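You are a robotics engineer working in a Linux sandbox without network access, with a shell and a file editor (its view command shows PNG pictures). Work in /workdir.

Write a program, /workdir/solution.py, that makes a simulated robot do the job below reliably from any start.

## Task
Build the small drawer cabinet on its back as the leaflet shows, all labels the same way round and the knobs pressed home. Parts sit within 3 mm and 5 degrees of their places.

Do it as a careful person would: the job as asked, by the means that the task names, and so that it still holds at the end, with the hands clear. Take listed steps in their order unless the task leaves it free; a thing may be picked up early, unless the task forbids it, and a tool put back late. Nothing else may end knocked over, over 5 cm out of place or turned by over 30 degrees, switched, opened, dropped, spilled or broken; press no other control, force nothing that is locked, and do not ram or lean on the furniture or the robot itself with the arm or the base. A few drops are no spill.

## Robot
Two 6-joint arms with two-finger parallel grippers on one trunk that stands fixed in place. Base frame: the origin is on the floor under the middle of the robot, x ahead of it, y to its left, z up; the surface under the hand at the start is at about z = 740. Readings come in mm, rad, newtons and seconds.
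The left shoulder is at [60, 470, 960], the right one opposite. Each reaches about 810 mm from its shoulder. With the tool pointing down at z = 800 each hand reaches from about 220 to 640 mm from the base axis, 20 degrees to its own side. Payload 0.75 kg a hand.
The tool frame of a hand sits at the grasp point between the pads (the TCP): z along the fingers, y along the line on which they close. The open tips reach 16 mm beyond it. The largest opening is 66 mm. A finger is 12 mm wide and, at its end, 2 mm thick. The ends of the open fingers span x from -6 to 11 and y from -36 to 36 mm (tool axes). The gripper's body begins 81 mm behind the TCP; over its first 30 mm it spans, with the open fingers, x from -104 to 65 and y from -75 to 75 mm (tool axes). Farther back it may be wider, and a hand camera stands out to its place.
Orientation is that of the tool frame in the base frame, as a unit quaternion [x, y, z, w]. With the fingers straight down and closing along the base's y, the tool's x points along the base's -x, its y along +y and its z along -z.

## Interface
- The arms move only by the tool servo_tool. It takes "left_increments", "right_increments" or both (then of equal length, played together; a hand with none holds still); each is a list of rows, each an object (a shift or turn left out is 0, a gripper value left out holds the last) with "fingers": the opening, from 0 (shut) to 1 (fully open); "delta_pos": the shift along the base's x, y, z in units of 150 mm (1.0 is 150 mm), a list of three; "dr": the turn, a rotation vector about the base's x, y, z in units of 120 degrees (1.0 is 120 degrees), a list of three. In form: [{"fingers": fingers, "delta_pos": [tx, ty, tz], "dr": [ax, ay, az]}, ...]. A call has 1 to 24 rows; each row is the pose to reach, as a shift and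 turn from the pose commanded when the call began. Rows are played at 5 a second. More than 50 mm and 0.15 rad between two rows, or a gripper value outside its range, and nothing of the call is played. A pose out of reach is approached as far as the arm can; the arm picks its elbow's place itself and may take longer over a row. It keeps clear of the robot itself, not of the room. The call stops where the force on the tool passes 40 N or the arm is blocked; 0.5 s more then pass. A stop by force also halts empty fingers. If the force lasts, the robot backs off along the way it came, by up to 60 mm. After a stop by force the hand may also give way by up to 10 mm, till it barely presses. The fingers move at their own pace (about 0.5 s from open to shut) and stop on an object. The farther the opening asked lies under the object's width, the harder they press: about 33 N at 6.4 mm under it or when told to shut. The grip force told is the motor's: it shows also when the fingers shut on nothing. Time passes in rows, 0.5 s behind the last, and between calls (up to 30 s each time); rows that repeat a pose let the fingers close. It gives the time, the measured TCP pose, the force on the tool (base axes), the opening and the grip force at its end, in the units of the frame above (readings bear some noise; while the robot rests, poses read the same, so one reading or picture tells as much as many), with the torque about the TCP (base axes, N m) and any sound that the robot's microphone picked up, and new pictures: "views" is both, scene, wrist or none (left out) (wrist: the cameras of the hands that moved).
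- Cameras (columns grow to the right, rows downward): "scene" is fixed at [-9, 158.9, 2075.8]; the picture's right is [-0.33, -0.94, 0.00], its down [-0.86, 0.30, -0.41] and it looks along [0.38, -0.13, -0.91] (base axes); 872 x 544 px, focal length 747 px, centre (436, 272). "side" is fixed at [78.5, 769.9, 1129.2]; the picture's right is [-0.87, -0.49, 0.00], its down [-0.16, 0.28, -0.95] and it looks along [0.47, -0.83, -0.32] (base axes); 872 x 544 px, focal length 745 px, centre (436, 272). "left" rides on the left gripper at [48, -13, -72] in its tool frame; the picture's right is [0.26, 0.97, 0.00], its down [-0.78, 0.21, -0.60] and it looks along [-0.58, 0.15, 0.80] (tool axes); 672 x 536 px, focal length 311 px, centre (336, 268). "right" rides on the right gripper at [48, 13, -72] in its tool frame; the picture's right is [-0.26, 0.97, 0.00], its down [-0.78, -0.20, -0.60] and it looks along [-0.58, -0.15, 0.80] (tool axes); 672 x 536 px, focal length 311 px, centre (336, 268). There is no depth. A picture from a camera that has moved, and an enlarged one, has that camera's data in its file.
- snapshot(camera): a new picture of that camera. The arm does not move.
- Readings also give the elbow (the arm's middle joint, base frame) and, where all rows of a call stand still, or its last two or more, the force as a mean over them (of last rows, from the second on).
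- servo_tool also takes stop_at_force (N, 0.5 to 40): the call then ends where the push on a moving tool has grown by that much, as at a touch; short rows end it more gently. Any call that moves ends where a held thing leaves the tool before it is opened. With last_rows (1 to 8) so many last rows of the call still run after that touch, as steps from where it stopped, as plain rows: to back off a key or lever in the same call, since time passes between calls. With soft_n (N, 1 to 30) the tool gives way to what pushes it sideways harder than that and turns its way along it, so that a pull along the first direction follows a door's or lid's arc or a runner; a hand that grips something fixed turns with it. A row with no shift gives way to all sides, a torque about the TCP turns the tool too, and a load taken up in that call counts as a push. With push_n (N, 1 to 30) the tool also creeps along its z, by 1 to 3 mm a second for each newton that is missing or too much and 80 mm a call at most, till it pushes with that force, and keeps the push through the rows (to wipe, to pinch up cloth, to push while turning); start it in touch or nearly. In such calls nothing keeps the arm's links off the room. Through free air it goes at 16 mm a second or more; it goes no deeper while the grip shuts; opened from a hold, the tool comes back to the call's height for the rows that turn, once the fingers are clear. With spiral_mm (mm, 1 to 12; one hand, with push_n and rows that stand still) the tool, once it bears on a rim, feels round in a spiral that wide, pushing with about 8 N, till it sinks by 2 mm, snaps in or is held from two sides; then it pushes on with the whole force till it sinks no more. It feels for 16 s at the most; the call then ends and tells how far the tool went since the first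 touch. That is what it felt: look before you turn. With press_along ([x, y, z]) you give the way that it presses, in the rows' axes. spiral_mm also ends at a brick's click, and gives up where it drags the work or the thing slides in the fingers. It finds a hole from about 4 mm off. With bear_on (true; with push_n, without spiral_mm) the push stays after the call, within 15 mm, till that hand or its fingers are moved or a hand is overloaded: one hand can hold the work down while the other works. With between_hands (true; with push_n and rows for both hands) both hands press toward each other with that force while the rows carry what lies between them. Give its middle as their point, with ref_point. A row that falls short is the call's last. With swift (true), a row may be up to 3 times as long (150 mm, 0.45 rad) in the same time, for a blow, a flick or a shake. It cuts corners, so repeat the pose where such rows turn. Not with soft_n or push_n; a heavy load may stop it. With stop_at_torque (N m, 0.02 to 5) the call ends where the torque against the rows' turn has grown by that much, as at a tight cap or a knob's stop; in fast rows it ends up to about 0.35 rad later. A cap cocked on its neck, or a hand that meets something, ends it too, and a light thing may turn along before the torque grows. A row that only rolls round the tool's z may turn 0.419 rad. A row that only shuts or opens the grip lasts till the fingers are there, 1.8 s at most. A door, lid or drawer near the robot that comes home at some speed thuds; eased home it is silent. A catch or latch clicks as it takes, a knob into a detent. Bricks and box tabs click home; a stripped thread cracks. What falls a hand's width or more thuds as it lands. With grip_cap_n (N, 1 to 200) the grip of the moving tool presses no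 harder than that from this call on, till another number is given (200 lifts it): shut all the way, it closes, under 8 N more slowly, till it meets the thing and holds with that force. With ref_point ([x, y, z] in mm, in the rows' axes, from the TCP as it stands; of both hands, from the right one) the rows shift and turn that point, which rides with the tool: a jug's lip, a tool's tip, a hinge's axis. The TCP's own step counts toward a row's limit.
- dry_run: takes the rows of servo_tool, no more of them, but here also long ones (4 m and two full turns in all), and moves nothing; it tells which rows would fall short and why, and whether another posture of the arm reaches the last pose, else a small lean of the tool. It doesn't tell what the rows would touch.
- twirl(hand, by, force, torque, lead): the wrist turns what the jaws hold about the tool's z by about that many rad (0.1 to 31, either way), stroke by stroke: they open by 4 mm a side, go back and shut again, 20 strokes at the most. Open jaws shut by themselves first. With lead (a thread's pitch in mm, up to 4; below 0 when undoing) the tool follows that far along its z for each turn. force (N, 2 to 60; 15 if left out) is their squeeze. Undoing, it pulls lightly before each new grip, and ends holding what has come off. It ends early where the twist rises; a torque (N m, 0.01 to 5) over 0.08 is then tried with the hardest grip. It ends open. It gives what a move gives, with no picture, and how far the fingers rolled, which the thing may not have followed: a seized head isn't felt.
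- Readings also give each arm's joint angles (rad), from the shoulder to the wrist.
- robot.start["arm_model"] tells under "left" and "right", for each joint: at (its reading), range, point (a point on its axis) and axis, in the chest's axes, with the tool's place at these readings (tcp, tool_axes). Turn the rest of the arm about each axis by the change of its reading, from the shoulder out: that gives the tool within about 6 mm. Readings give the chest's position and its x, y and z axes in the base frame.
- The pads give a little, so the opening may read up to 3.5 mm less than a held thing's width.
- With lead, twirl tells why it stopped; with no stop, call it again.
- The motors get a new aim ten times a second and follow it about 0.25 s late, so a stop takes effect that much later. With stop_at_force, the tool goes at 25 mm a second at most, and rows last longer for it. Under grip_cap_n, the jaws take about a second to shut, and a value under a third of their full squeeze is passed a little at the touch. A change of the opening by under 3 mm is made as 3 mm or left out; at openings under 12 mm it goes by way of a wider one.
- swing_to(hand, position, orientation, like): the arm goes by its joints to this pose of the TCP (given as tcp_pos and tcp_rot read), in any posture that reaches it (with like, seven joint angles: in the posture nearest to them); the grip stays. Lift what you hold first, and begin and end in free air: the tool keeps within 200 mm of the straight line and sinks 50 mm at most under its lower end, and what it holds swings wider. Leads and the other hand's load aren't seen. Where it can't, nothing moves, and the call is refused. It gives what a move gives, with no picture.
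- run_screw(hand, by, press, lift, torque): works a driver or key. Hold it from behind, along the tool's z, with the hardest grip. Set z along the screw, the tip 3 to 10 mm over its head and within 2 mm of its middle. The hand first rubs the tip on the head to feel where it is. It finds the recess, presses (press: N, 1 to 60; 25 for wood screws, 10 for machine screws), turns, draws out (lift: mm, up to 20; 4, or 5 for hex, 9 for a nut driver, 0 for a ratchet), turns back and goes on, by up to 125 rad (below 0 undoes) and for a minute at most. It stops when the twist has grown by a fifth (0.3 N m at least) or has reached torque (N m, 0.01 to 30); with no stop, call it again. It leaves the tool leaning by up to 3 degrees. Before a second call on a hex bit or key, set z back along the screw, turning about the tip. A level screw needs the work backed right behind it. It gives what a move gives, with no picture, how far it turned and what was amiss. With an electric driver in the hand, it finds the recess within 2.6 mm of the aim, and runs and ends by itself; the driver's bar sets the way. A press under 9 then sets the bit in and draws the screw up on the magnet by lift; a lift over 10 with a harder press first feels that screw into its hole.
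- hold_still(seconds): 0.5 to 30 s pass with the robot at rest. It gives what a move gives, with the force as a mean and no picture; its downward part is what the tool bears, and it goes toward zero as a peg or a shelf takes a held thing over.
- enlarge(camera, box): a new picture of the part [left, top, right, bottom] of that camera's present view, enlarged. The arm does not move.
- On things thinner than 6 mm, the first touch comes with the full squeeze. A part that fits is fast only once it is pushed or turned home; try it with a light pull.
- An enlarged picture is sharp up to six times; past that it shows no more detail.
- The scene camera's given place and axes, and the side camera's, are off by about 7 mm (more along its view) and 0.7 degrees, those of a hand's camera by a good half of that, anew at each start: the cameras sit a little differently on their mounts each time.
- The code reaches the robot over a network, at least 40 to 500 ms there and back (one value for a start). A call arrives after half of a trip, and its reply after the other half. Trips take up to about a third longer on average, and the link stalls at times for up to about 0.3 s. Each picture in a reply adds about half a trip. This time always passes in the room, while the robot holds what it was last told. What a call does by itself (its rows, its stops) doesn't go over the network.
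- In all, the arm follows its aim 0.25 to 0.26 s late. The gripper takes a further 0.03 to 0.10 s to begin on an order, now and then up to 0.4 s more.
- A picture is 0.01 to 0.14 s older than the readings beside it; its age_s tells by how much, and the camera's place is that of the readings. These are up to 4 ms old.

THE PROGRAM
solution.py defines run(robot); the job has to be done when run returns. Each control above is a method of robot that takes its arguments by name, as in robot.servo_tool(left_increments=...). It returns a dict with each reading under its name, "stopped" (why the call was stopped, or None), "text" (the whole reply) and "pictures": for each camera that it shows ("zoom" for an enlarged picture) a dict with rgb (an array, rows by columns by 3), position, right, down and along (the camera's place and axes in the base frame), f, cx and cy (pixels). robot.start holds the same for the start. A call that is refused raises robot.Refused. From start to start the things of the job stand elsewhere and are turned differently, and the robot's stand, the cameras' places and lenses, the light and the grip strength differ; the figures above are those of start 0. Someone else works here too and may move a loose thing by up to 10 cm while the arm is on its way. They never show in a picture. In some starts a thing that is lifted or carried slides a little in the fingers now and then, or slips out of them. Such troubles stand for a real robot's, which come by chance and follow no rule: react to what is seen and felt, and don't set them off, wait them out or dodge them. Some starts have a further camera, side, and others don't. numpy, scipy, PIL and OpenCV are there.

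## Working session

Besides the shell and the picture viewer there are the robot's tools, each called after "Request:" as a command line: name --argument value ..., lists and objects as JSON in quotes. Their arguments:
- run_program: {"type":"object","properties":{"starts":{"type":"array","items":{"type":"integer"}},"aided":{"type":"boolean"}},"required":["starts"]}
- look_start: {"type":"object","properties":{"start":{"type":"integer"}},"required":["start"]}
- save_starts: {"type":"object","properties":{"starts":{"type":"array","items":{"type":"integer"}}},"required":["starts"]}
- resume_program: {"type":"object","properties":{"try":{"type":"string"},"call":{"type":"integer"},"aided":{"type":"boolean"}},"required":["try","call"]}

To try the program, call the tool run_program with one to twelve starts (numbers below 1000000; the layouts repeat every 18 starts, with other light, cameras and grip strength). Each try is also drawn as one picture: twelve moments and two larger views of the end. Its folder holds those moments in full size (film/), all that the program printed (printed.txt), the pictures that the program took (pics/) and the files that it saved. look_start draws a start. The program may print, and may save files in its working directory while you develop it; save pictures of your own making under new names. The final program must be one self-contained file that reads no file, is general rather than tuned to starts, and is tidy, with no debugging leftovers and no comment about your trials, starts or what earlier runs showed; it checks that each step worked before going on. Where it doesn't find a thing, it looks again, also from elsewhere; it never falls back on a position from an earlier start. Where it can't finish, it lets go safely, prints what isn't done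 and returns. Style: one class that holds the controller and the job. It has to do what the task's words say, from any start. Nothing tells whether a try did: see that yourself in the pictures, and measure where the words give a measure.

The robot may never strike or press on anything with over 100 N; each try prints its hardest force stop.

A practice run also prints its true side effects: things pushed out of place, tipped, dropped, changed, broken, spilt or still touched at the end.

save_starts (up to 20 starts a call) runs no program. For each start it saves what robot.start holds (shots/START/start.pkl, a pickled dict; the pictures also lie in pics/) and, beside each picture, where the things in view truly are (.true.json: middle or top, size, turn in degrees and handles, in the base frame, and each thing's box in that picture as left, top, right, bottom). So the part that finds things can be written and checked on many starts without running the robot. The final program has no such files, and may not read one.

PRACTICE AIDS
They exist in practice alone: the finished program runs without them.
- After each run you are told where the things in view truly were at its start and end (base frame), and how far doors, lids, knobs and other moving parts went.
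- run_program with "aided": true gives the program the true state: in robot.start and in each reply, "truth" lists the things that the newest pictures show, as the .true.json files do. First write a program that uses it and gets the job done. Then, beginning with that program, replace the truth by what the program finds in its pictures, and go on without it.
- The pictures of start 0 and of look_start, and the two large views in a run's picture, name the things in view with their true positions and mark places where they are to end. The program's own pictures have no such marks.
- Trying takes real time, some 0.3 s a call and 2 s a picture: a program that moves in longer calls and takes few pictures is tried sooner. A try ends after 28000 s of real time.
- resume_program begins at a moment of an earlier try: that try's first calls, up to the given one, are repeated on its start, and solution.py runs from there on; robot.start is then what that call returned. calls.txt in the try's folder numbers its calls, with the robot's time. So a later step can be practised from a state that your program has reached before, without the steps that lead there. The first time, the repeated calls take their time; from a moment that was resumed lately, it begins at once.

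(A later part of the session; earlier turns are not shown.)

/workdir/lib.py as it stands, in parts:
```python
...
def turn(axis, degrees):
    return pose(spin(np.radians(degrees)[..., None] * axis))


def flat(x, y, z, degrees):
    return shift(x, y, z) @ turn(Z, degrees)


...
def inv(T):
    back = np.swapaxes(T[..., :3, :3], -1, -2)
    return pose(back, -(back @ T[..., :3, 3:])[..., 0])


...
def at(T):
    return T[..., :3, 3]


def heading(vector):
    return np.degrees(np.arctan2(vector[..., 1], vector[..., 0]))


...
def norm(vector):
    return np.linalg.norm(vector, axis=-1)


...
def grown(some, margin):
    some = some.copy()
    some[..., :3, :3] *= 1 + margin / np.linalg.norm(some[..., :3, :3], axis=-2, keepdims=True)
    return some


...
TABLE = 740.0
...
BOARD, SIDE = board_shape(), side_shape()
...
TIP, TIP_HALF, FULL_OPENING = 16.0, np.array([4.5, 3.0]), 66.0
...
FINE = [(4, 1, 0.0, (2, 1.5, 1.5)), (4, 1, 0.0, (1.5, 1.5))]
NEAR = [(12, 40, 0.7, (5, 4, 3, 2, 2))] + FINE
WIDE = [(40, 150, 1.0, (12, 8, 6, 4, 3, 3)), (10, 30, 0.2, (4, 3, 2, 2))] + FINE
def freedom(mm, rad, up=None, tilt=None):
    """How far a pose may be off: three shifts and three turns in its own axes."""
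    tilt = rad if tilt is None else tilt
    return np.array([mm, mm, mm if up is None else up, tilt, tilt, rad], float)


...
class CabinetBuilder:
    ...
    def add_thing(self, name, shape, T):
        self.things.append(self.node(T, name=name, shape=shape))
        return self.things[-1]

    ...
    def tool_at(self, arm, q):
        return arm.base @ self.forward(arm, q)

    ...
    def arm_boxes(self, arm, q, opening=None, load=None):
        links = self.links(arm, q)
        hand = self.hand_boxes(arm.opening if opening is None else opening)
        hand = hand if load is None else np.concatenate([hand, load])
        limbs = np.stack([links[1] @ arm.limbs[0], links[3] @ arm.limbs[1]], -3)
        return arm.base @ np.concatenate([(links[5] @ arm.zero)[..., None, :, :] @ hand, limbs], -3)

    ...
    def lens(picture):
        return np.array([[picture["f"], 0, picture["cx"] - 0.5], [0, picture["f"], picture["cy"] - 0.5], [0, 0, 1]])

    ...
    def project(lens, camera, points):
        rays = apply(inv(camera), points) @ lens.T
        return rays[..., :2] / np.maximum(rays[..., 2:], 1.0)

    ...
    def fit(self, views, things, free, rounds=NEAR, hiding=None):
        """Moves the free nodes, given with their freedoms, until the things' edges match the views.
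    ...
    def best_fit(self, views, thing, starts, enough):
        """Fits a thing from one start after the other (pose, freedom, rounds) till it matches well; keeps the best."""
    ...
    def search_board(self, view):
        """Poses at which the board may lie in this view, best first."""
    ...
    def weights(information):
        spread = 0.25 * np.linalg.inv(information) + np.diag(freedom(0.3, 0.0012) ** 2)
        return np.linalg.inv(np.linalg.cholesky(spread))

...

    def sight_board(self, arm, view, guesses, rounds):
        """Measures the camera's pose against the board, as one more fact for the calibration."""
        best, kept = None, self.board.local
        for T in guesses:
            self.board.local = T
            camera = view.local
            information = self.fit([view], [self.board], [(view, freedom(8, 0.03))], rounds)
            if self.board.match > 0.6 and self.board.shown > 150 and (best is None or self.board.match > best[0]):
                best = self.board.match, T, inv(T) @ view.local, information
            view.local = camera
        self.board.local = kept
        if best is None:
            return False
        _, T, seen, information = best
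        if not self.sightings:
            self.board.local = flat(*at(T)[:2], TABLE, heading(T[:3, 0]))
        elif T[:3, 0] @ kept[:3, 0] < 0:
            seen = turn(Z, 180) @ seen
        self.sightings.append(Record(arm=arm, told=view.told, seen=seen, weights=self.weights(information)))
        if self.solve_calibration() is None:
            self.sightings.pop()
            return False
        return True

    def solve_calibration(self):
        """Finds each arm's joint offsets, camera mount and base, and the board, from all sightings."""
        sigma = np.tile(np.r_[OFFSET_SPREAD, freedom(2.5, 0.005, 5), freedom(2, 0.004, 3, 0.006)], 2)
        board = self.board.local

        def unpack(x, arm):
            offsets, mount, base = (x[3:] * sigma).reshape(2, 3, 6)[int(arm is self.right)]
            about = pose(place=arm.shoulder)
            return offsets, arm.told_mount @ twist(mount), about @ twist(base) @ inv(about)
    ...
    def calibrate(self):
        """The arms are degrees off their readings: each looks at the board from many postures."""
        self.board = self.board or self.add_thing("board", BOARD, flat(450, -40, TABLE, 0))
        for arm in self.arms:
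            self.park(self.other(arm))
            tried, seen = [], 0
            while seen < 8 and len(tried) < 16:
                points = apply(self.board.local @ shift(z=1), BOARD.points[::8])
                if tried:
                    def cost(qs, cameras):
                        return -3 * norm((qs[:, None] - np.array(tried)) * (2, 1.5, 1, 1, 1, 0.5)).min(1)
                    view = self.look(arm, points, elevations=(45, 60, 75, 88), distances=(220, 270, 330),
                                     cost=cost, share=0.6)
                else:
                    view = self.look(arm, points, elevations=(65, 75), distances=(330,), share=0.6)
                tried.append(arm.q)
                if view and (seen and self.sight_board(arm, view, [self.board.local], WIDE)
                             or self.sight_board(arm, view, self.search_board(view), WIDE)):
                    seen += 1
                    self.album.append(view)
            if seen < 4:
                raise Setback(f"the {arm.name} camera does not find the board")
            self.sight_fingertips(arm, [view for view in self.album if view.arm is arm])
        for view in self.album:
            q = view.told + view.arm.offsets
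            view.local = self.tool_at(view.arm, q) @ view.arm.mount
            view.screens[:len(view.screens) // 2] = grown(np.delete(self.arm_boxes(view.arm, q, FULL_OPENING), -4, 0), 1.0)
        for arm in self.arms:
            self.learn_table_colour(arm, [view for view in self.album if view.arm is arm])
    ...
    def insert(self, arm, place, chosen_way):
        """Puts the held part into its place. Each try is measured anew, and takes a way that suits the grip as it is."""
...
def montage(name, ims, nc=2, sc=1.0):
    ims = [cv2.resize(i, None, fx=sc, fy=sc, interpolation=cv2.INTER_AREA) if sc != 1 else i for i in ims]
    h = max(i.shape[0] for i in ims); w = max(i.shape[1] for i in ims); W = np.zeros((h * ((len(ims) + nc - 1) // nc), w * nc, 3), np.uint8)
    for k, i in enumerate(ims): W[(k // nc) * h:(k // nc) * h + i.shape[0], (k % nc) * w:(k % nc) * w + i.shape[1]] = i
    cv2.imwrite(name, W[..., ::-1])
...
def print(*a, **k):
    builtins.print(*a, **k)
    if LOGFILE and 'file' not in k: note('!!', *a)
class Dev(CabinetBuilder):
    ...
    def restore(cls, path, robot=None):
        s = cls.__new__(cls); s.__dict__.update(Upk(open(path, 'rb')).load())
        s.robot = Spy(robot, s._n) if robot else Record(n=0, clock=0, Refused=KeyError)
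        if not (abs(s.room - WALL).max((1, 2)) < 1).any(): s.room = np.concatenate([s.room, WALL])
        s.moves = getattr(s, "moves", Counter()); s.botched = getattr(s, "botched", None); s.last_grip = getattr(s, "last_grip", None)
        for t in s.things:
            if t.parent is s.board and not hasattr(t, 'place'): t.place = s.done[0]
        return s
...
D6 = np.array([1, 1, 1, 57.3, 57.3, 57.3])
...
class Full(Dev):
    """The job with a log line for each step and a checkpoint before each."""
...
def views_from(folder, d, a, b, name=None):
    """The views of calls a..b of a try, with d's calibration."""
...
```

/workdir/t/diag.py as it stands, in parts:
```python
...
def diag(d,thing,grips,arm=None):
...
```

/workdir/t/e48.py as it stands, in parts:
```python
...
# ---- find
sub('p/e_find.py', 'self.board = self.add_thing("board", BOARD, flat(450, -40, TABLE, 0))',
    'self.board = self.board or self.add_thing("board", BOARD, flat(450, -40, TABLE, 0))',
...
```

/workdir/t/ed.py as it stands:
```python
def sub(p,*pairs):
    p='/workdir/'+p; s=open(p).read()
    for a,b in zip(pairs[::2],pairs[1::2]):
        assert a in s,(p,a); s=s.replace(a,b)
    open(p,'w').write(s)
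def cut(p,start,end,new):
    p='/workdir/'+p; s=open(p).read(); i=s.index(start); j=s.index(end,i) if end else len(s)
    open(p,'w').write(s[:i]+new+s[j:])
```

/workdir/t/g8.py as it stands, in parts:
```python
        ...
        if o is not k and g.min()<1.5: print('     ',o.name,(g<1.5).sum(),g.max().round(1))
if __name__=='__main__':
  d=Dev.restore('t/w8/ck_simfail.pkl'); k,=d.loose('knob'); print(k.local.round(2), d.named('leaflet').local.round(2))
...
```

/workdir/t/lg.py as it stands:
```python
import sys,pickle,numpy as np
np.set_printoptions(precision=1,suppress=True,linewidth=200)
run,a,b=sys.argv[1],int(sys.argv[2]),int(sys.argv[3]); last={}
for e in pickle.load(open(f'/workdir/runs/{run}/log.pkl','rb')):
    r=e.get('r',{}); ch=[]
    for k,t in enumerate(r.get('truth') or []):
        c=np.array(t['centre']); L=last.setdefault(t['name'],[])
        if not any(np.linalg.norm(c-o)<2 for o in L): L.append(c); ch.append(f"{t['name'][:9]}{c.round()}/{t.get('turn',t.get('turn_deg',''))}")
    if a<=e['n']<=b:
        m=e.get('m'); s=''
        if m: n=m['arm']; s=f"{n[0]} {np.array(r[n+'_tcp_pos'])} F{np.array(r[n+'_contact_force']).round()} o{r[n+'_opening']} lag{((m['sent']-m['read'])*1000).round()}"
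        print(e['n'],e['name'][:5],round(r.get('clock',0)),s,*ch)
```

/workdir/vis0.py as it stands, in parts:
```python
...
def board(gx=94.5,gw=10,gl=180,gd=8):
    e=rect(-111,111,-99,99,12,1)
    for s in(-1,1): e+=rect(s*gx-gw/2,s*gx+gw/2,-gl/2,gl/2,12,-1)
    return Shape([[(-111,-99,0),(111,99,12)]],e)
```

View /tmp/m.png

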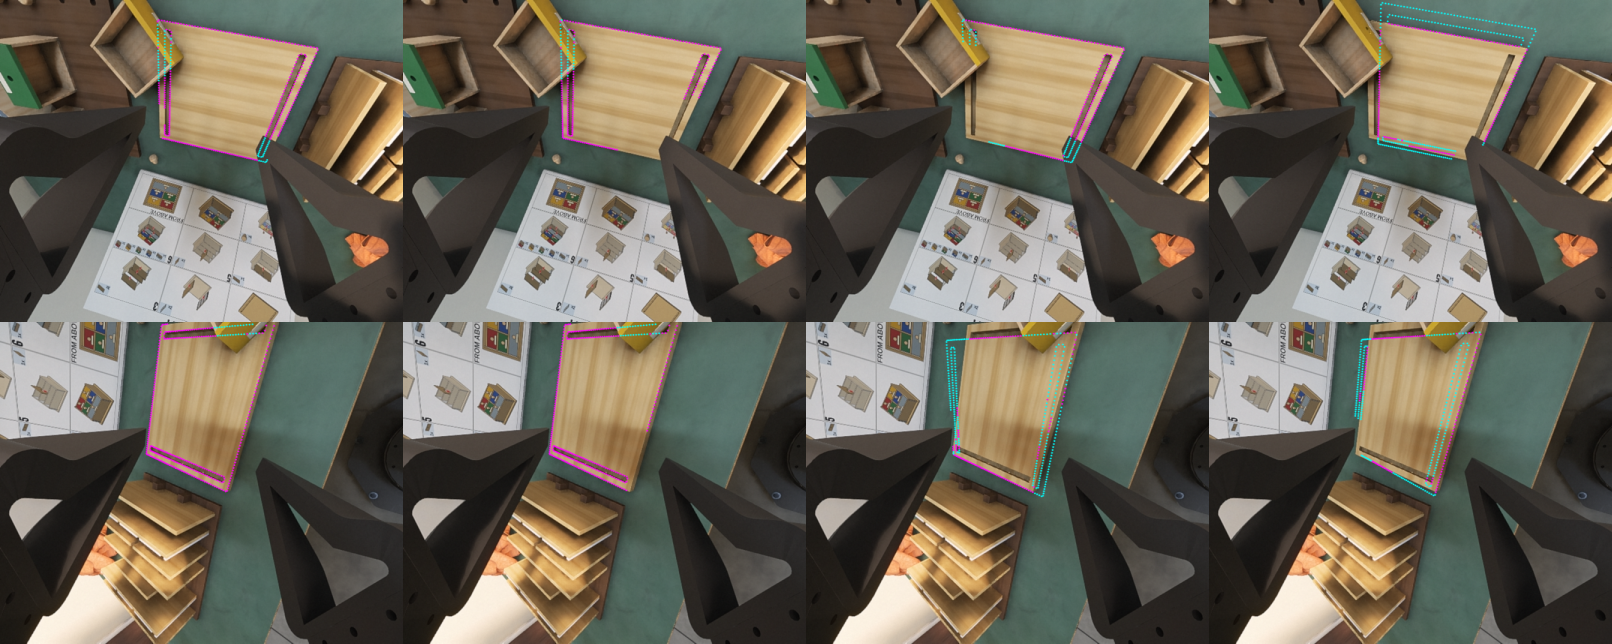

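```bash
cd /workdir && cat > t/d26b.py <<'E'
import sys; sys.path.insert(0,'/workdir')
from lib import *
F='runs/051_start26'
d=Full.restore(F+'/ck_0045.pkl')
old=list(d.sightings)
def reset(d):
    d.sightings=[]; d.board.local=flat(450,-40,TABLE,0)
    for a in d.arms: a.offsets=np.zeros(6); a.mount=a.told_mount; a.base=np.eye(4)
reset(d)
vs=views_from(F,d,1,45,'left')
for v in vs[:3]:
    cam=v.local
    for T in d.search_board(v)[:3]:
        d.board.local=T; v.local=cam
        I=d.fit([v],[d.board],[(v,freedom(8,0.03))],WIDE)
        seen=inv(T)@v.local; m=d.board.match
        d.board.local=cam@inv(seen); v.local=cam
        I2=d.fit([v],[d.board],[(v,freedom(8,0.03))],NEAR)
        print(v.n, round(m,2), at(seen), round(d.board.match,2), d.board.shown, at(inv(d.board.local)@v.local), np.sqrt(np.diag(np.linalg.inv(I)))*D6,np.sqrt(np.diag(np.linalg.inv(I2)))*D6)
    v.local=cam
for s in old: print(at(s.seen))
E
python t/d26b.py
```

```text
5 0.79 [ 16.57 123.31 320.68] 0.87 346 [ 15.15 123.04 321.  ] [1.88 1.07 0.31 0.18 0.26 0.17] [1.81 1.07 0.3  0.18 0.25 0.17]
5 0.84 [  7.68 125.32 320.73] 0.87 339 [ 14.16 123.08 321.08] [3.1  1.75 0.47 0.29 0.41 0.32] [1.98 1.14 0.31 0.19 0.27 0.19]
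5 0.71 [ 28.97 131.45 314.96] 0.78 363 [ 16.56 123.42 320.67] [4.16 2.19 0.82 0.36 0.61 0.37] [1.82 1.08 0.3  0.18 0.25 0.17]
8 0.91 [ 13.24 212.69 251.49] 0.92 340 [ 13.78 212.73 251.34] [0.55 0.9  0.55 0.16 0.1  0.08] [0.55 0.89 0.54 0.16 0.1  0.08]
8 0.91 [ 13.67 212.58 251.56] 0.92 340 [ 13.8  212.73 251.33] [0.58 0.91 0.55 0.16 0.1  0.09] [0.55 0.89 0.54 0.16 0.1  0.08]
8 0.3 [215.67  61.47 235.66] 0.3 392 [215.54  60.38 234.91] [1.45 2.04 0.9  0.33 0.26 0.14] [1.38 2.02 0.89 0.33 0.25 0.14]
13 0.8 [259.76   3.04 247.44] 0.8 392 [259.76   3.32 247.41] [0.66 1.02 0.41 0.16 0.12 0.09] [0.66 1.02 0.41 0.16 0.12 0.09]
13 0.83 [259.61   3.83 247.38] 0.8 392 [259.75   3.36 247.42] [0.86 1.19 0.54 0.19 0.16 0.12] [0.66 1.02 0.41 0.16 0.12 0.09]
13 0.34 [  10.2  -217.18  276.87] 0.35 380 [  15.02 -227.66  282.54] [1.46 2.69 1.02 0.44 0.26 0.14] [1.47 2.34 1.09 0.37 0.26 0.12]
[-20.58 141.41 315.  ]
[ -4.03 212.68 248.79]
```

```bash
cd /workdir && cat t/ed.py && python - <<'E'
import sys; sys.path.insert(0,'t')
from ed import *
cut('p/e_find.py','    def sight_board(','    def solve_calibration(','''    def sight_board(self, arm, view, guesses):
        """Measures the camera's pose against the board, as one more fact for the calibration."""
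        kept, camera = self.board.local, view.local
        self.best_fit([view], self.board, [(T, freedom(12, 0.04), WIDE) for T in guesses], 0.85)
        information = self.fit([view], [self.board], [(view, freedom(8, 0.03))], FINE)
        T, seen = self.board.local, inv(self.board.local) @ view.local
        self.board.local, view.local = kept, camera
        if self.board.match < 0.65 or self.board.shown < 150:
            return False
        if not self.sightings:
            self.board.local = flat(*at(T)[:2], TABLE, heading(T[:3, 0]))
        elif T[:3, 0] @ kept[:3, 0] < 0:
            seen = turn(Z, 180) @ seen
        self.sightings.append(Record(arm=arm, told=view.told, seen=seen, weights=self.weights(information)))
        if self.solve_calibration() is None:
            self.sightings.pop()
            return False
        return True

''')
sub('p/e_find.py','''                if view and (seen and self.sight_board(arm, view, [self.board.local], WIDE)
                             or self.sight_board(arm, view, self.search_board(view), WIDE)):''','''                if view and (seen and self.sight_board(arm, view, [self.board.local])
                             or self.sight_board(arm, view, self.search_board(view))):''',
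'''        self.board = self.board or self.add_thing("board", BOARD, flat(450, -40, TABLE, 0))
''','''        self.board = self.board or self.add_thing("board", BOARD, flat(450, -40, TABLE, 0))
        self.sightings, self.album = [], []
        self.solve_calibration()
''',
'''            if seen < 4:''','''            if seen < 5:''')
E
./mk.sh x/full.py >/dev/null
cat > t/cal.py <<'E'
import sys; sys.path.insert(0,'/workdir')
from lib import *
for F in sys.argv[1:]:
    ck=sorted(glob.glob(F+'/ck_*.pkl'))[0]; n=int(ck[-8:-4])
    d=Full.restore(ck); old=[(a.offsets.copy()) for a in d.arms]; oldm=d.solve_calibration(); oldb=d.board.local; on=len(d.sightings)
    d.sightings=[]; d.board.local=flat(450,-40,TABLE,0); tips=[a.tips_sighting for a in d.arms]
    for a in d.arms: a.tips_sighting=None
    d.solve_calibration(); ms=[]
    for k,a in enumerate(d.arms):
        seen=0
        for v in views_from(F,d,1,n,a.name):
            v.local=d.tool_at(a,v.told+a.offsets)@a.mount
            v.screens[:len(v.screens)//2]=grown(np.delete(d.arm_boxes(a,v.told+a.offsets,FULL_OPENING),-4,0),1.0)
            ok=seen and d.sight_board(a,v,[d.board.local]) or d.sight_board(a,v,d.search_board(v))
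            seen+=ok; ms.append(f"{d.board.match:.2f}{'' if ok else '!'}")
        a.tips_sighting=tips[k]
    m=d.solve_calibration()
    print(F,on,len(d.sightings),'rms',None if oldm is None else np.sqrt((oldm**2).mean()).round(2),np.sqrt((m**2).mean()).round(2),abs(m).max().round(1),at(oldb)[:2],at(d.board.local)[:2],'d_off',max(abs(a.offsets-o).max() for a,o in zip(d.arms,old)).round(4),*ms,flush=True)
E
(python t/cal.py runs/051_start* > /tmp/c1.txt 2>&1 &); python t/cal.py runs/048_start*; sleep 5; cat /tmp/c1.txt
```

```text
def sub(p,*pairs):
    p='/workdir/'+p; s=open(p).read()
    for a,b in zip(pairs[::2],pairs[1::2]):
        assert a in s,(p,a); s=s.replace(a,b)
    open(p,'w').write(s)
def cut(p,start,end,new):
    p='/workdir/'+p; s=open(p).read(); i=s.index(start); j=s.index(end,i) if end else len(s)
    open(p,'w').write(s[:i]+new+s[j:])
runs/048_start18 16 16 rms 0.73 0.75 3.8 [500.71  -8.71] [500.84  -8.69] d_off 0.0006 1.00 0.99 1.00 1.00 1.00 1.00 1.00 1.00 0.99 0.98 1.00 0.98 1.00 1.00 0.98 1.00
runs/048_start23 16 16 rms 0.76 0.76 2.2 [424.07 -12.77] [424.12 -12.79] d_off 0.0009 0.99 1.00 1.00 1.00 1.00 1.00 1.00 1.00 1.00 0.97 1.00 1.00 0.99 1.00 1.00 1.00
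runs/048_start25 16 24 rms 0.98 0.96 3.4 [475.26   4.24] [474.75   3.33] d_off 0.0025 1.00 1.00 0.93 1.00 1.00 0.96 0.99 1.00 0.99 1.00 1.00 1.00 1.00 1.00 1.00 0.99 1.00 1.00 0.99 0.91 0.96 1.00 1.00 0.98
runs/048_start27 16 16 rms 1.04 1.05 5.4 [514.38  -2.14] [514.6   -2.14] d_off 0.0008 1.00 0.99 1.00 0.98 1.00 1.00 1.00 0.98 1.00 0.99 1.00 0.96 1.00 0.97 1.00 1.00
runs/048_start29 16 16 rms 0.87 0.82 4.1 [501.78   5.82] [501.67   5.75] d_off 0.0009 1.00 0.95 1.00 1.00 0.99 1.00 1.00 0.98 1.00 1.00 1.00 0.99 0.98 0.99 1.00 0.98
runs/048_start34 16 16 rms 0.89 0.79 2.9 [470.7  -15.06] [470.85 -15.22] d_off 0.001 1.00 1.00 1.00 0.98 1.00 1.00 0.99 1.00 0.98 0.95 1.00 1.00 1.00 1.00 1.00 1.00
runs/051_start19 16 16 rms 0.53 0.52 2.9 [ 432.68 -113.35] [ 432.78 -113.34] d_off 0.0013 1.00 1.00 0.99 1.00 1.00 1.00 1.00 1.00 1.00 1.00 1.00 1.00 1.00 1.00 0.99 1.00
runs/051_start20 16 16 rms 0.63 0.64 2.4 [473.23 -60.64] [473.34 -60.69] d_off 0.0011 0.96 0.99 1.00 1.00 0.99 1.00 0.99 1.00 1.00 1.00 1.00 1.00 1.00 1.00 0.95 0.97
runs/051_start22 16 16 rms 0.8 0.8 2.7 [458.27  -0.33] [458.24  -0.26] d_off 0.0003 1.00 1.00 1.00 1.00 1.00 1.00 1.00 1.00 1.00 0.99 1.00 0.97 1.00 0.99 1.00 1.00
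runs/051_start26 2 16 rms 1.66 0.69 2.9 [457.14  36.33] [450.5   4.7] d_off 0.0487 0.87 0.92 0.80 0.89 0.82 0.88 0.88 0.89 0.89 0.89 0.81 0.89 0.88 0.86 0.89 0.85
runs/051_start28 16 16 rms 0.71 0.72 2.5 [506.48 -36.48] [505.95 -36.13] d_off 0.0027 0.94 0.93 0.80! 0.95 0.76 0.93 0.96 0.88 0.94 0.91 0.95 0.95 0.87 0.84 0.92 0.85 0.94
runs/051_start30 16 16 rms 0.82 0.66 2.3 [519.9  -68.02] [519.93 -67.95] d_off 0.0017 0.99 0.98 0.99 0.99 0.99 0.95 0.97 0.99 0.95 0.97 0.99 0.88 0.89 0.99 0.99 0.98
```

```bash
cd /workdir && grep -n -v -e "watch:" -e "lead_in True" -e "latch_in True" -e misplaced runs/051_start20/log.txt | head -20; echo ...; tail -75 runs/051_start20/log.txt
```

```text
1:[52 t=150] calibrated 16 [True, True] [473. -61. 740.] 88.0
2:[52 t=150] CK cal
3:[72 t=184]   knob? [ 311. -237.  744.] 0 views [ 311. -237.  744.] tilt 73.0 0.0
4:[72 t=184] loose: blu(545,-260,1.0) red(627,-339,1.0) gre(424,-346,1.0) yel(423,-259,1.0) wid(485,-430,1.0) kno(331,-446,1.0) kno(331,-396,1.0) kno(331,-345,1.0) kno(331,-295,1.0)
5:[72 t=184] CK board
6:[72 t=184] take board right merit 1.7 lean 8 [473. -61. 740.] for -
7:[75 t=224]   refit board True 1.0 [-0.1 -0.2  0.1 -0.   0.1  0. ]
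8:[80 t=232]   taken: open 10.9 moved [-0.8 -0.4  0.3 -0.2  0.4  0.2]
9:[90 t=254] board False [343. -19. 741.] -112.0 site [340. -18. 740.] -110.0
10:[90 t=254] CK board
11:[90 t=254] board True [343. -19. 741.] -112.0 site [340. -18. 740.] -110.0
12:[90 t=254] CK 0 done
13:[90 t=254] take side left merit 1.6 lean 15 [474. 299. 748.] for [96.  0.  4.]
14:[92 t=258]   refit side True 0.97 [ 0.1 -0.2 -0.5 -0.1  0.  -0. ]
15:[96 t=266]   taken: open 8.3 moved [ 2.4 -0.7  0.3 -0.1 -0.3 -0.1]
19:[121 t=321] CK 1 done
20:[121 t=321] take side left merit 2.0 lean 0 [461. 155. 748.] for [-96.   0.   4.]
21:[124 t=328]   refit side True 0.87 [-0.6 -0.8  0.1 -0.2  0.  -0.2]
22:[127 t=335]   taken: open 8.3 moved [-0.9 -0.8 -0.3 -0.3  0.1 -0.2]
27:[156 t=392] CK 2 done
...
[525 t=1263] CK 13 done
[525 t=1263] take knob right merit 1.8 lean 15 [ 331. -345.  746.] for [-47.   0.  94.]
[528 t=1271]   refit knob True 0.86 [-0.  -1.3  0.   0.   0.   0. ]
[532 t=1278]   taken: open 16.6 moved [-0.5 -1.4 -0.3  0.2  0.2 -0. ]
[545 t=1303]   watch: board [ 0.3 -0.2 -0.  -0.  -0.1  0. ] held [ 0.3  0.3  1.4  1.4 -0.4 -0. ] 0.94 201
[557 t=1331]   lead_in True [ 0.3  1.   1.  -0.  -0.1 -0.1]
[566 t=1352]   pressing [361.  24. 876.] left lean 0.0 board [ 0.3 -0.5  0.8 -0.2 -0.1 -0. ]
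[570 t=1361]   press True
[570 t=1361] CK 14 done
[570 t=1361] take knob right merit 1.8 lean 15 [ 331. -396.  746.] for [47.  0. 94.]
[572 t=1363]   refit knob True 0.86 [-0.6 -0.8  0.   0.   0.   0. ]
[576 t=1371]   taken: open 16.6 moved [-0.8 -0.8 -0.2 -0.   0.   0. ]
[589 t=1396]   watch: board [-0.2  0.9 -1.   0.2  0.1 -0.1] held [-0.2  0.2  1.   1.2  0.8  0. ] 0.97 191
[598 t=1421]   lead_in True [ 0.3 -0.1  0.  -0.3 -0.1  0. ]
[600 t=1426]   press True
[600 t=1426] CK 15 done
[600 t=1426] take knob right merit 1.8 lean 15 [ 331. -446.  746.] for [-47.  54.  94.]
[602 t=1431]   refit knob True 0.86 [-0.9 -0.4  0.   0.   0.   0. ]
[606 t=1439]   taken: open 16.6 moved [-1.8 -0.9 -1.1  0.1  0.2 -0.1]
[618 t=1462]   watch: board [ 0.8  0.5  0.5  0.1 -0.   0.3] held [ 0.5  0.9  3.5  1.5  0.9 -0. ] 0.86 168
[627 t=1487]   lead_in True [ 0.4  1.2  1.  -0.1 -0.3 -0.4]
[637 t=1510]   pressing [409.   6. 876.] left lean 3.0 board [-0.1 -0.4  0.2  0.  -0.1 -0.5]
[642 t=1521]   press True
[642 t=1521] CK 16 done
!! Setback: no knob can be taken up.
[642 t=1521] CK RECOVER
[672 t=1573]   knob? [ 305. -231.  744.] 3 views [ 309. -234.  758.] tilt 120.0 0.79
[672 t=1573] loose: kno(309,-234,-0.5)
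[672 t=1573] CK 16 done
[672 t=1573] take knob right merit 3.5 lean 0 [ 309. -234.  758.] for -
[674 t=1582]   refit knob True 0.76 [-0.7  0.5  1.2  2.4 -0.   1.4]
[677 t=1588]   taken: open 16.6 moved [-0.1 -0.   1.   2.2  0.3  1.3]
[678 t=1590] set down [ 425. -302.  770.] [ 0.43 -0.75 -0.5 ]
[684 t=1608] CK 16 done
[684 t=1608] take knob right merit 1.2 lean 46 [ 424. -300.  756.] for [47. 54. 94.]
[687 t=1616]   refit knob False 0.31 [0. 0. 0. 0. 0. 0.]
[687 t=1616]   taken: open 65.6 moved [0. 0. 0. 0. 0. 0.]
!! Setback: the knob is not where it was.
[687 t=1616] CK RECOVER
[716 t=1670]   knob? [ 421. -291.  756.] 3 views [ 417. -292.  766.] tilt 105.0 0.65
[725 t=1684]   knob? [ 292. -106.  844.] 3 views [259. -93. 844.] tilt 73.0 0.41
[735 t=1698]   knob? [232. -82. 844.] 3 views [253. -85. 858.] tilt 120.0 0.67
[735 t=1698] loose: kno(253,-85,-0.5)
[735 t=1698] CK 16 done
[735 t=1698] take knob right merit 3.4 lean 0 [253. -85. 858.] for -
[738 t=1711]   refit knob False 0.0 [0. 0. 0. 0. 0. 0.]
[738 t=1711]   taken: open 65.6 moved [0. 0. 0. 0. 0. 0.]
!! Setback: the knob is not where it was.
[738 t=1711] CK RECOVER
[767 t=1758]   knob? [ 421. -292.  756.] 3 views [ 417. -291.  766.] tilt 105.0 0.64
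[776 t=1773]   knob? [394.  12. 844.] 3 views [393.  13. 858.] tilt 120.0 0.55
[786 t=1787]   knob? [294.  77. 844.] 3 views [293.  83. 844.] tilt 73.0 0.44
[795 t=1800]   knob? [ 356. -132.  844.] 3 views [ 355. -128.  844.] tilt 73.0 0.42
[795 t=1800] loose:
[795 t=1800] CK 16 done
!! Setback: no knob can be taken up.
[795 t=1800] CK RECOVER
[824 t=1851]   knob? [ 421. -292.  756.] 3 views [ 421. -292.  756.] tilt 73.0 0.75
[824 t=1851] loose: kno(421,-292,0.3)
[824 t=1851] CK 16 done
[824 t=1851] take knob right merit 1.2 lean 46 [ 421. -292.  756.] for [47. 54. 94.]
[826 t=1855]   refit knob False 0.4 [0. 0. 0. 0. 0. 0.]
[826 t=1855]   taken: open 65.6 moved [0. 0. 0. 0. 0. 0.]
!! Setback: the knob is not where it was.
[826 t=1855] CK RECOVER
[855 t=1903]   knob? [ 421. -292.  756.] 3 views [ 421. -292.  756.] tilt 73.0 0.75
[855 t=1903] loose: kno(421,-292,0.3)
[855 t=1903] CK 16 done
[855 t=1903] take knob right merit 1.2 lean 46 [ 421. -292.  756.] for [47. 54. 94.]
[858 t=1911]   refit knob False 0.4 [0. 0. 0. 0. 0. 0.]
[858 t=1911]   taken: open 65.6 moved [0. 0. 0. 0. 0. 0.]
!! Setback: the knob is not where it was.
!! Stopped: too many setbacks in a row.
!! Not mounted: knob
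!! done 16 of 17; calls 859 cpu 163
```

```bash
cd /workdir && head -20 runs/051_start22/log.txt; echo ...; tail -55 runs/051_start22/log.txt
```

```text
[47 t=130] calibrated 16 [True, True] [458.  -0. 740.] 101.0
[47 t=130] CK cal
[67 t=165]   knob? [ 299. -197.  744.] 0 views [ 299. -197.  744.] tilt 73.0 0.0
[76 t=202]   knob? [ 449. -229.  756.] 3 views [ 450. -228.  756.] tilt 73.0 0.55
[76 t=202] loose: blu(551,-211,1.0) red(644,-313,1.0) gre(410,-268,1.0) yel(378,-174,1.0) wid(530,-399,1.0) kno(331,-389,1.0) kno(333,-339,1.0) kno(334,-289,1.0) kno(336,-239,1.0)
[76 t=202] CK board
[76 t=202] take board left merit 1.1 lean 15 [458.  -0. 740.] for -
[78 t=222]   refit board True 1.0 [ 0.1  0.2 -0.3 -0.  -0.1 -0. ]
[82 t=228]   taken: open 10.5 moved [ 2.3  0.6  0.2 -0.1 -0.5 -0. ]
[91 t=244] board False [367.  21. 740.] -98.0 site [368.  22. 740.] -100.0
[91 t=244] CK board
[91 t=244] board True [367.  21. 740.] -98.0 site [368.  22. 740.] -100.0
[91 t=244] CK 0 done
[91 t=244] take side left merit 1.6 lean 15 [469. 205. 747.] for [96.  0.  4.]
[93 t=249]   refit side True 0.92 [ 1.  -0.1  0.7 -0.1 -0.1  0.1]
[96 t=254]   taken: open 8.3 moved [ 2.5 -0.2 -0.1  0.1 -0.2  0.3]
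[107 t=275]   watch: board [-0.4  0.  -0.   0.   0.  -0. ] held [-0.4  0.   1.2 -0.4 -0.1 -0.3] 0.85 682
[115 t=296]   lead_in True [-3.6 -3.9  0.2 -0.2  0.1 -0.5]
[121 t=308]   misplaced 1.0 0.97 148 [ 0.7  0.  -0.6 -0.  -0.2 -0.1]
[121 t=308] CK 1 done
...
[546 t=1281]   lead_in True [-0.1 -0.2  2.4 -0.1  0.3 -0.1]
[555 t=1301]   pressing [368.  60. 874.] left lean 0.0 board [-0.7  0.1  0.2 -0.2 -0.1  0.2]
[561 t=1312]   press True
[561 t=1312] CK 14 done
[561 t=1312] take knob right merit 2.1 lean 0 [ 334. -289.  746.] for [47.  0. 94.]
[563 t=1315]   refit knob True 0.93 [-0.3 -0.7  0.   0.   0.   0. ]
[567 t=1322]   taken: open 16.6 moved [-0.5 -0.2 -0.4  0.1  0.1 -0. ]
[573 t=1333]   watch: board [ 0.5  0.2 -0.3  0.   0.1  0.1] held [-0.9  0.3  1.6  1.7  1.3 -0. ] 0.94 51
[581 t=1355]   lead_in True [ 0.2 -0.6  0.2 -0.2 -0.2 -0.3]
[587 t=1364]   pressing [353. -28. 876.] right lean 0.0 board [-0.4 -0.   0.  -0.1  0.1 -0.1]
[591 t=1372]   press True
[591 t=1372] CK 15 done
[591 t=1372] take knob right merit 1.4 lean 30 [ 331. -389.  746.] for [-47.  54.  94.]
[594 t=1379]   refit knob True 0.74 [-1.8 -1.   0.   0.   0.   0. ]
[598 t=1386]   taken: open 16.6 moved [-1.9 -1.2 -0.1  0.1  0.  60.1]
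[610 t=1409]   watch: board [-0.7  0.3 -0.6  0.1 -0.  -0.2] held [ 1.1 -0.   1.1  0.5  1.8 -0. ] 0.86 85
[619 t=1432]   lead_in True [-0.1  0.3  1.2 -0.1  0.  -0.2]
[626 t=1449]   pressing [418.  52. 876.] left lean 0.0 board [ 0.3  0.3  1.2 -0.  -0.1  0.1]
[631 t=1458]   press True
[631 t=1458] CK 16 done
!! Setback: no knob can be taken up.
[631 t=1458] CK RECOVER
[652 t=1488]   knob? [ 300. -198.  744.] 0 views [ 300. -198.  744.] tilt 73.0 0.0
[661 t=1505]   knob? [385. -31. 844.] 3 views [389. -29. 844.] tilt 73.0 0.48
[671 t=1518]   knob? [387. -17. 844.] 3 views [388. -54. 844.] tilt 73.0 0.43
[681 t=1533]   knob? [410. -87. 844.] 3 views [375. -83. 844.] tilt 73.0 0.3
[681 t=1533] loose:
[681 t=1533] CK 16 done
!! Setback: no knob can be taken up.
[681 t=1533] CK RECOVER
[710 t=1576]   knob? [ 299. -196.  744.] 3 views [ 300. -197.  744.] tilt 73.0 0.78
[710 t=1576] loose: kno(300,-197,0.3)
[710 t=1576] CK 16 done
!! Setback: no knob can be taken up.
[710 t=1576] CK RECOVER
[739 t=1620]   knob? [ 299. -196.  744.] 3 views [ 299. -198.  749.] tilt 90.0 0.77
[739 t=1620] loose: kno(299,-198,0.0)
[739 t=1620] CK 16 done
!! Setback: no knob can be taken up.
[739 t=1620] CK RECOVER
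[768 t=1665]   knob? [ 299. -195.  744.] 3 views [ 299. -197.  749.] tilt 90.0 0.76
[768 t=1665] loose: kno(299,-197,0.0)
[768 t=1665] CK 16 done
!! Setback: no knob can be taken up.
[768 t=1665] CK RECOVER
[788 t=1693]   knob? [ 299. -198.  744.] 0 views [ 299. -198.  744.] tilt 73.0 0.0
[797 t=1710]   knob? [385. -31. 844.] 3 views [389. -30. 844.] tilt 73.0 0.47
[807 t=1723]   knob? [384. -14. 844.] 3 views [388. -51. 844.] tilt 73.0 0.46
[816 t=1735]   knob? [299. -72. 844.] 3 views [299. -73. 844.] tilt 73.0 0.39
[816 t=1735] loose:
[816 t=1735] CK 16 done
!! Setback: no knob can be taken up.
!! Stopped: too many setbacks in a row.
!! Not mounted: knob
!! done 16 of 17; calls 817 cpu 148
```

```bash
cd /workdir && cat > t/d20.py <<'E'
import sys; sys.path.insert(0,'/workdir')
from lib import *
def crops(F,ck,a,b,pt,out,half=45,sc=4):
    d=Full.restore(f'{F}/ck_{ck:04d}.pkl'); ims=[]
    for v in views_from(F,d,a,b,'right'):
        p=d.project(v.lens,v.local,np.array([pt]))[0]; dist=norm(at(v.local)-pt)
        if not (0<p[0]<672 and 0<p[1]<536): continue
        h=int(half*v.lens[0,0]/dist)
        im=cv2.getRectSubPix(v.rgb,(2*h,2*h),tuple(map(float,p))); im=cv2.resize(im,(300,300),interpolation=cv2.INTER_CUBIC)
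        cv2.putText(im,f'{v.n} d{dist:.0f}',(3,14),0,.5,(255,255,0)); ims.append(im)
    montage(out,ims[:20],5)
if __name__=='__main__':
    crops('runs/051_start20',684,660,826,np.array([424,-300,760.]),'/tmp/m.png')
    crops('runs/051_start22',710,632,770,np.array([301,-187,748.]),'/tmp/m2.png')
E
python t/d20.py; python t/lg.py 051_start20 672 690
```

```text
672 enlar 0 
673 servo 1582 r [ 289.5 -238.5  814.6] F[-4. -3.  2.] o65.8 lag[  3.  -2. -15.  -1.   4.   2.]
674 snaps 0 
675 servo 1584 r [ 287.4 -239.5  789.3] F[-1. -0.  2.] o26.7 lag[ 2. -2. -6.  0.  7.  0.]
676 servo 1587 r [ 287.4 -240.   758.3] F[-1. -1.  3.] o26.7 lag[ 0. -3. -4. -5. -7.  7.]
677 servo 1588 r [ 287.8 -239.4  757.8] F[-0. -0.  6.] o16.6 lag[-1. -4. -6. -4.  3.  5.]
678 servo 1590 r [ 287.  -238.3  797.1] F[-0. -1. -5.] o16.6 lag[  2. -25. -14.   1.   7.  -3.] wooden kn[ 300. -235.  792.]/
679 servo 1596  wooden kn[ 361. -280.  792.]/
680 servo 1600 r [ 435.2 -322.3  796.9] F[-6. -2.  1.] o16.6 lag[ -3.  -2. -17.  -2.   2.   0.] wooden kn[ 429. -310.  791.]/
681 servo 1602 r [ 435.9 -322.9  780.6] F[-0.  1.  3.] o16.6 lag[-1. -4. -5. -6. -6.  5.] wooden kn[ 429. -310.  775.]/
682 servo 1604 r [ 437.7 -322.1  770.9] F[ 1. -0.  2.] o16.6 lag[ 3. -2. -6. -8.  1.  8.] wooden kn[ 431. -309.  765.]/
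683 servo 1606 r [ 438.3 -322.8  770.4] F[1. 1. 2.] o26.6 lag[ 4. -4. -6. -6.  3.  8.] wooden kn[ 428. -302.  760.]/
684 servo 1608 r [ 437.8 -322.5  810. ] F[ 1. -0. -5.] o26.6 lag[  1. -27. -19.  -1.   7.   1.]
685 servo 1612 
686 servo 1616 r [ 463.  -357.1  814.8] F[-6. -2.  3.] o65.6 lag[  2.  -7. -12.   4.   1.  -0.]
687 snaps 0 
688 servo 1621 r [ 317.6 -125.7 1054.5] F[5. 5. 2.] o65.6 lag[ -1. -23.  -2.  -0.  -6.  -6.]
689 snaps 0 
690 servo 1623 r [ 315.3 -127.4 1091.7] F[ 1.  2. -3.] o65.6 lag[ -2. -20. -16.   4.  -2.  -7.]
```

View /tmp/m.png

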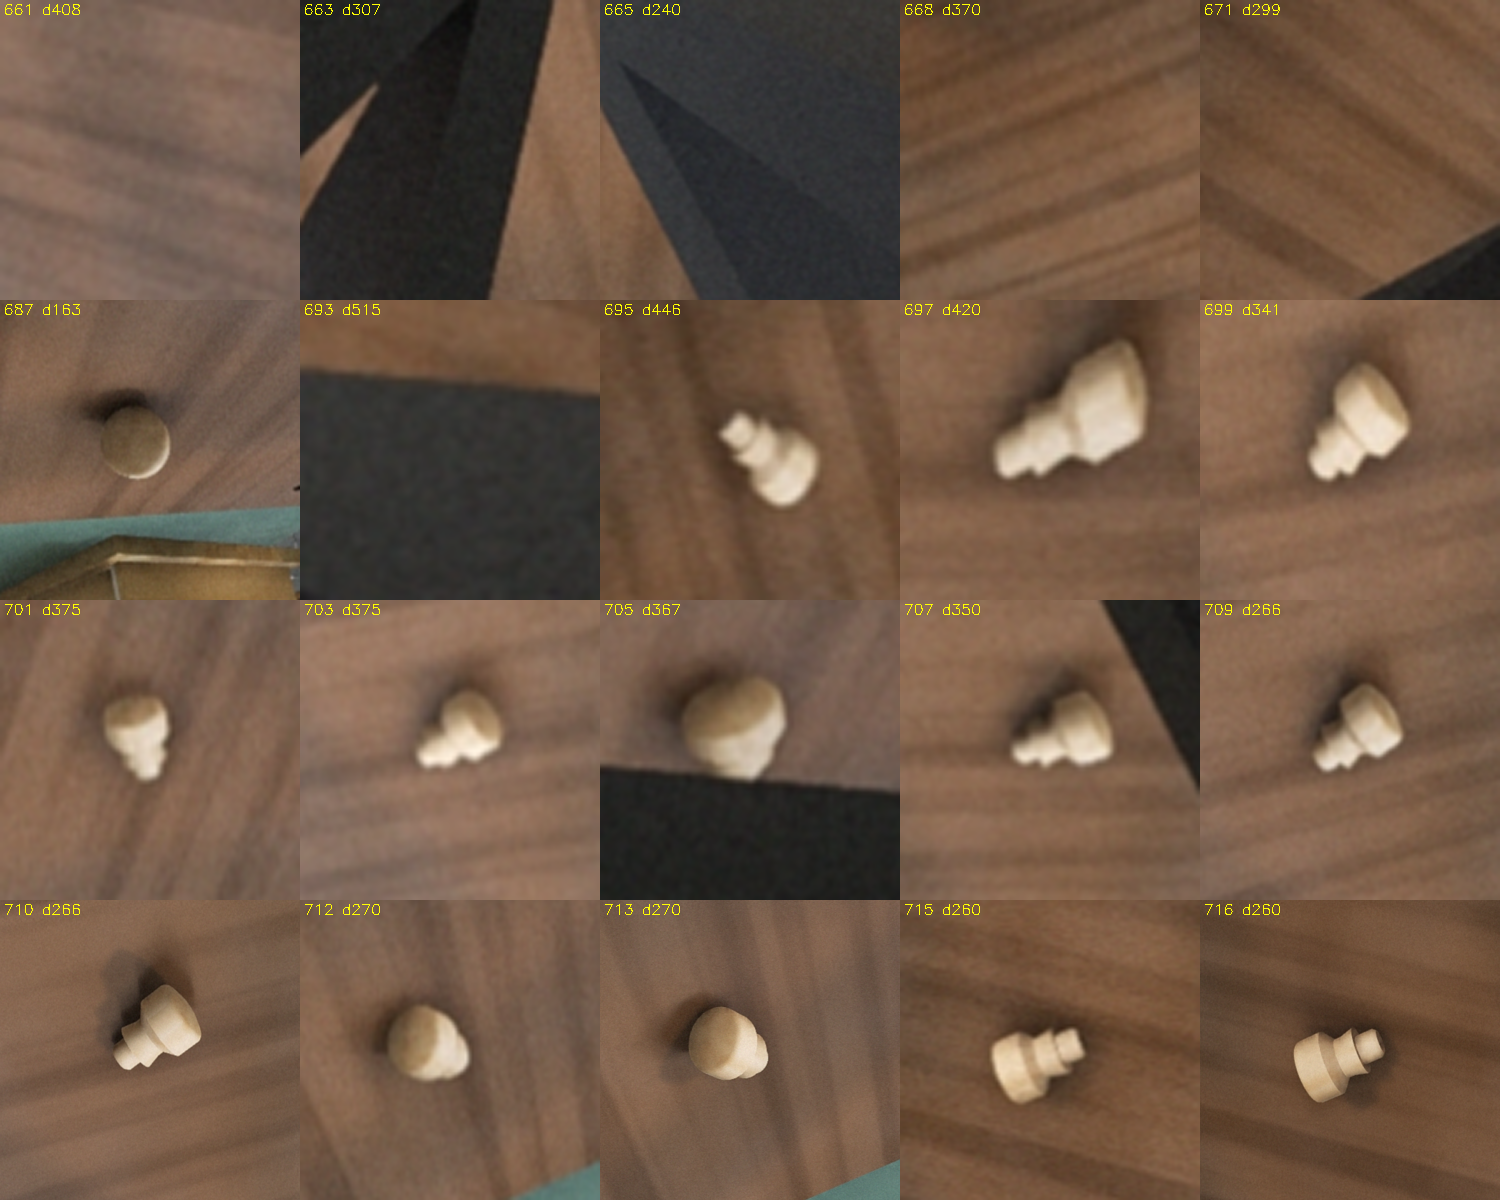

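View /tmp/m2.png

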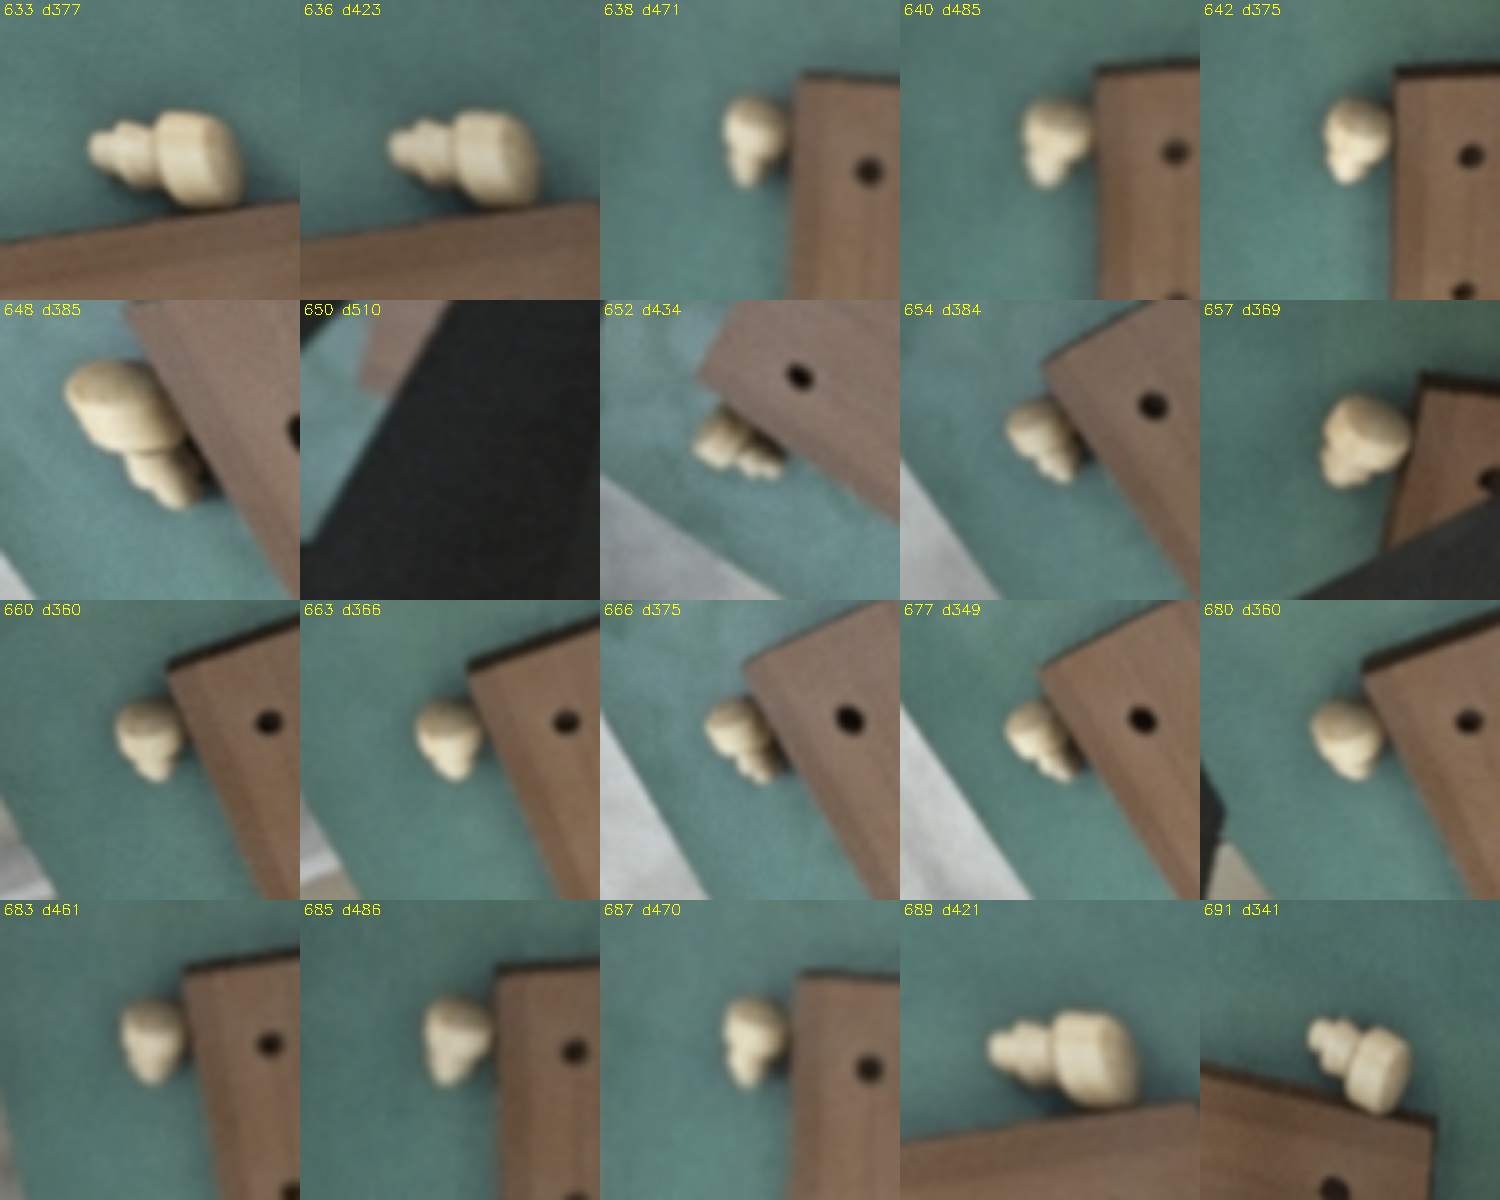

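```bash
cd /workdir && grep -H "knob?" runs/*/log.txt | grep -v " 0 views" | awk '{print}' | wc -l; grep -H "knob?" runs/*/log.txt | cut -d/ -f2 | uniq -c; ls t/ x/ | tr '\n' ' '; ls /tmp/*.pkl 2>/dev/null | head; ls shots | tr '\n' ' '
```

```text
26
      1 048_start18
      5 048_start23
      1 048_start25
     11 051_start20
     13 051_start22
t/: all1.py b1.py b2.py b3.py cal.py ck_yel.pkl d11.py d20.py d26.py d26b.py dg10.py dg2.py dg3.py diag.py dr0.py dr1.py dr2.py dr3.py dr4.py dr5.py e40.py e41.py e42.py e43.py e44.py e45.py e46.py e47.py e48.py e49.py ed.py ed30.py ed31.py fix6.py fr.py fr2.py fr3.py g1.py g2.py g3.py g4.py g5.py g6.py g7.py g8.py k10.py k11.py k12.py k2.py k3.py k4.py k5.py k6.py k8.py k9.py kn0.py kn1.py kviews.pkl lag.py leaf.py lg.py lk.py log.py mkck.py o1.txt ortho.py plan1.py pr.py r1.py r2.py r3.py r4.py r5.py r6.py rack.py reach.py s10.py s11.py sim.py simA.txt simB.txt simall.sh site0.pkl site1.pkl site10.pkl site11.pkl site12.pkl site13.pkl site14.pkl site15.pkl site16.pkl site17.pkl site2.pkl site4.pkl site5.pkl site6.pkl site7.pkl site8.pkl site9.pkl st.py stiff.py stray.py stray2.py things0.pkl things1.pkl things10.pkl things12.pkl things13.pkl things14.pkl things15.pkl things17.pkl things2.pkl things4.pkl things6.pkl things8.pkl tips.pkl tips.py tips2.py tips3.py tips4.py tipsv.pkl v8.pkl w1.py w10 w8 yv.pkl  x/: cal.py e1.py e10.py e11.py e12.py e13.py e14.py e15.py e16.py e17.py e18.py e19.py e2.py e20.py e3.py e4.py e5.py e6.py e7.py e8.py e9.py fr.py full.py survey.py 0 1 10 1000 11 12 13 14 15 16 17 18 2 26 3 31 32 4 46 5 5005 6 7 8 9 
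```

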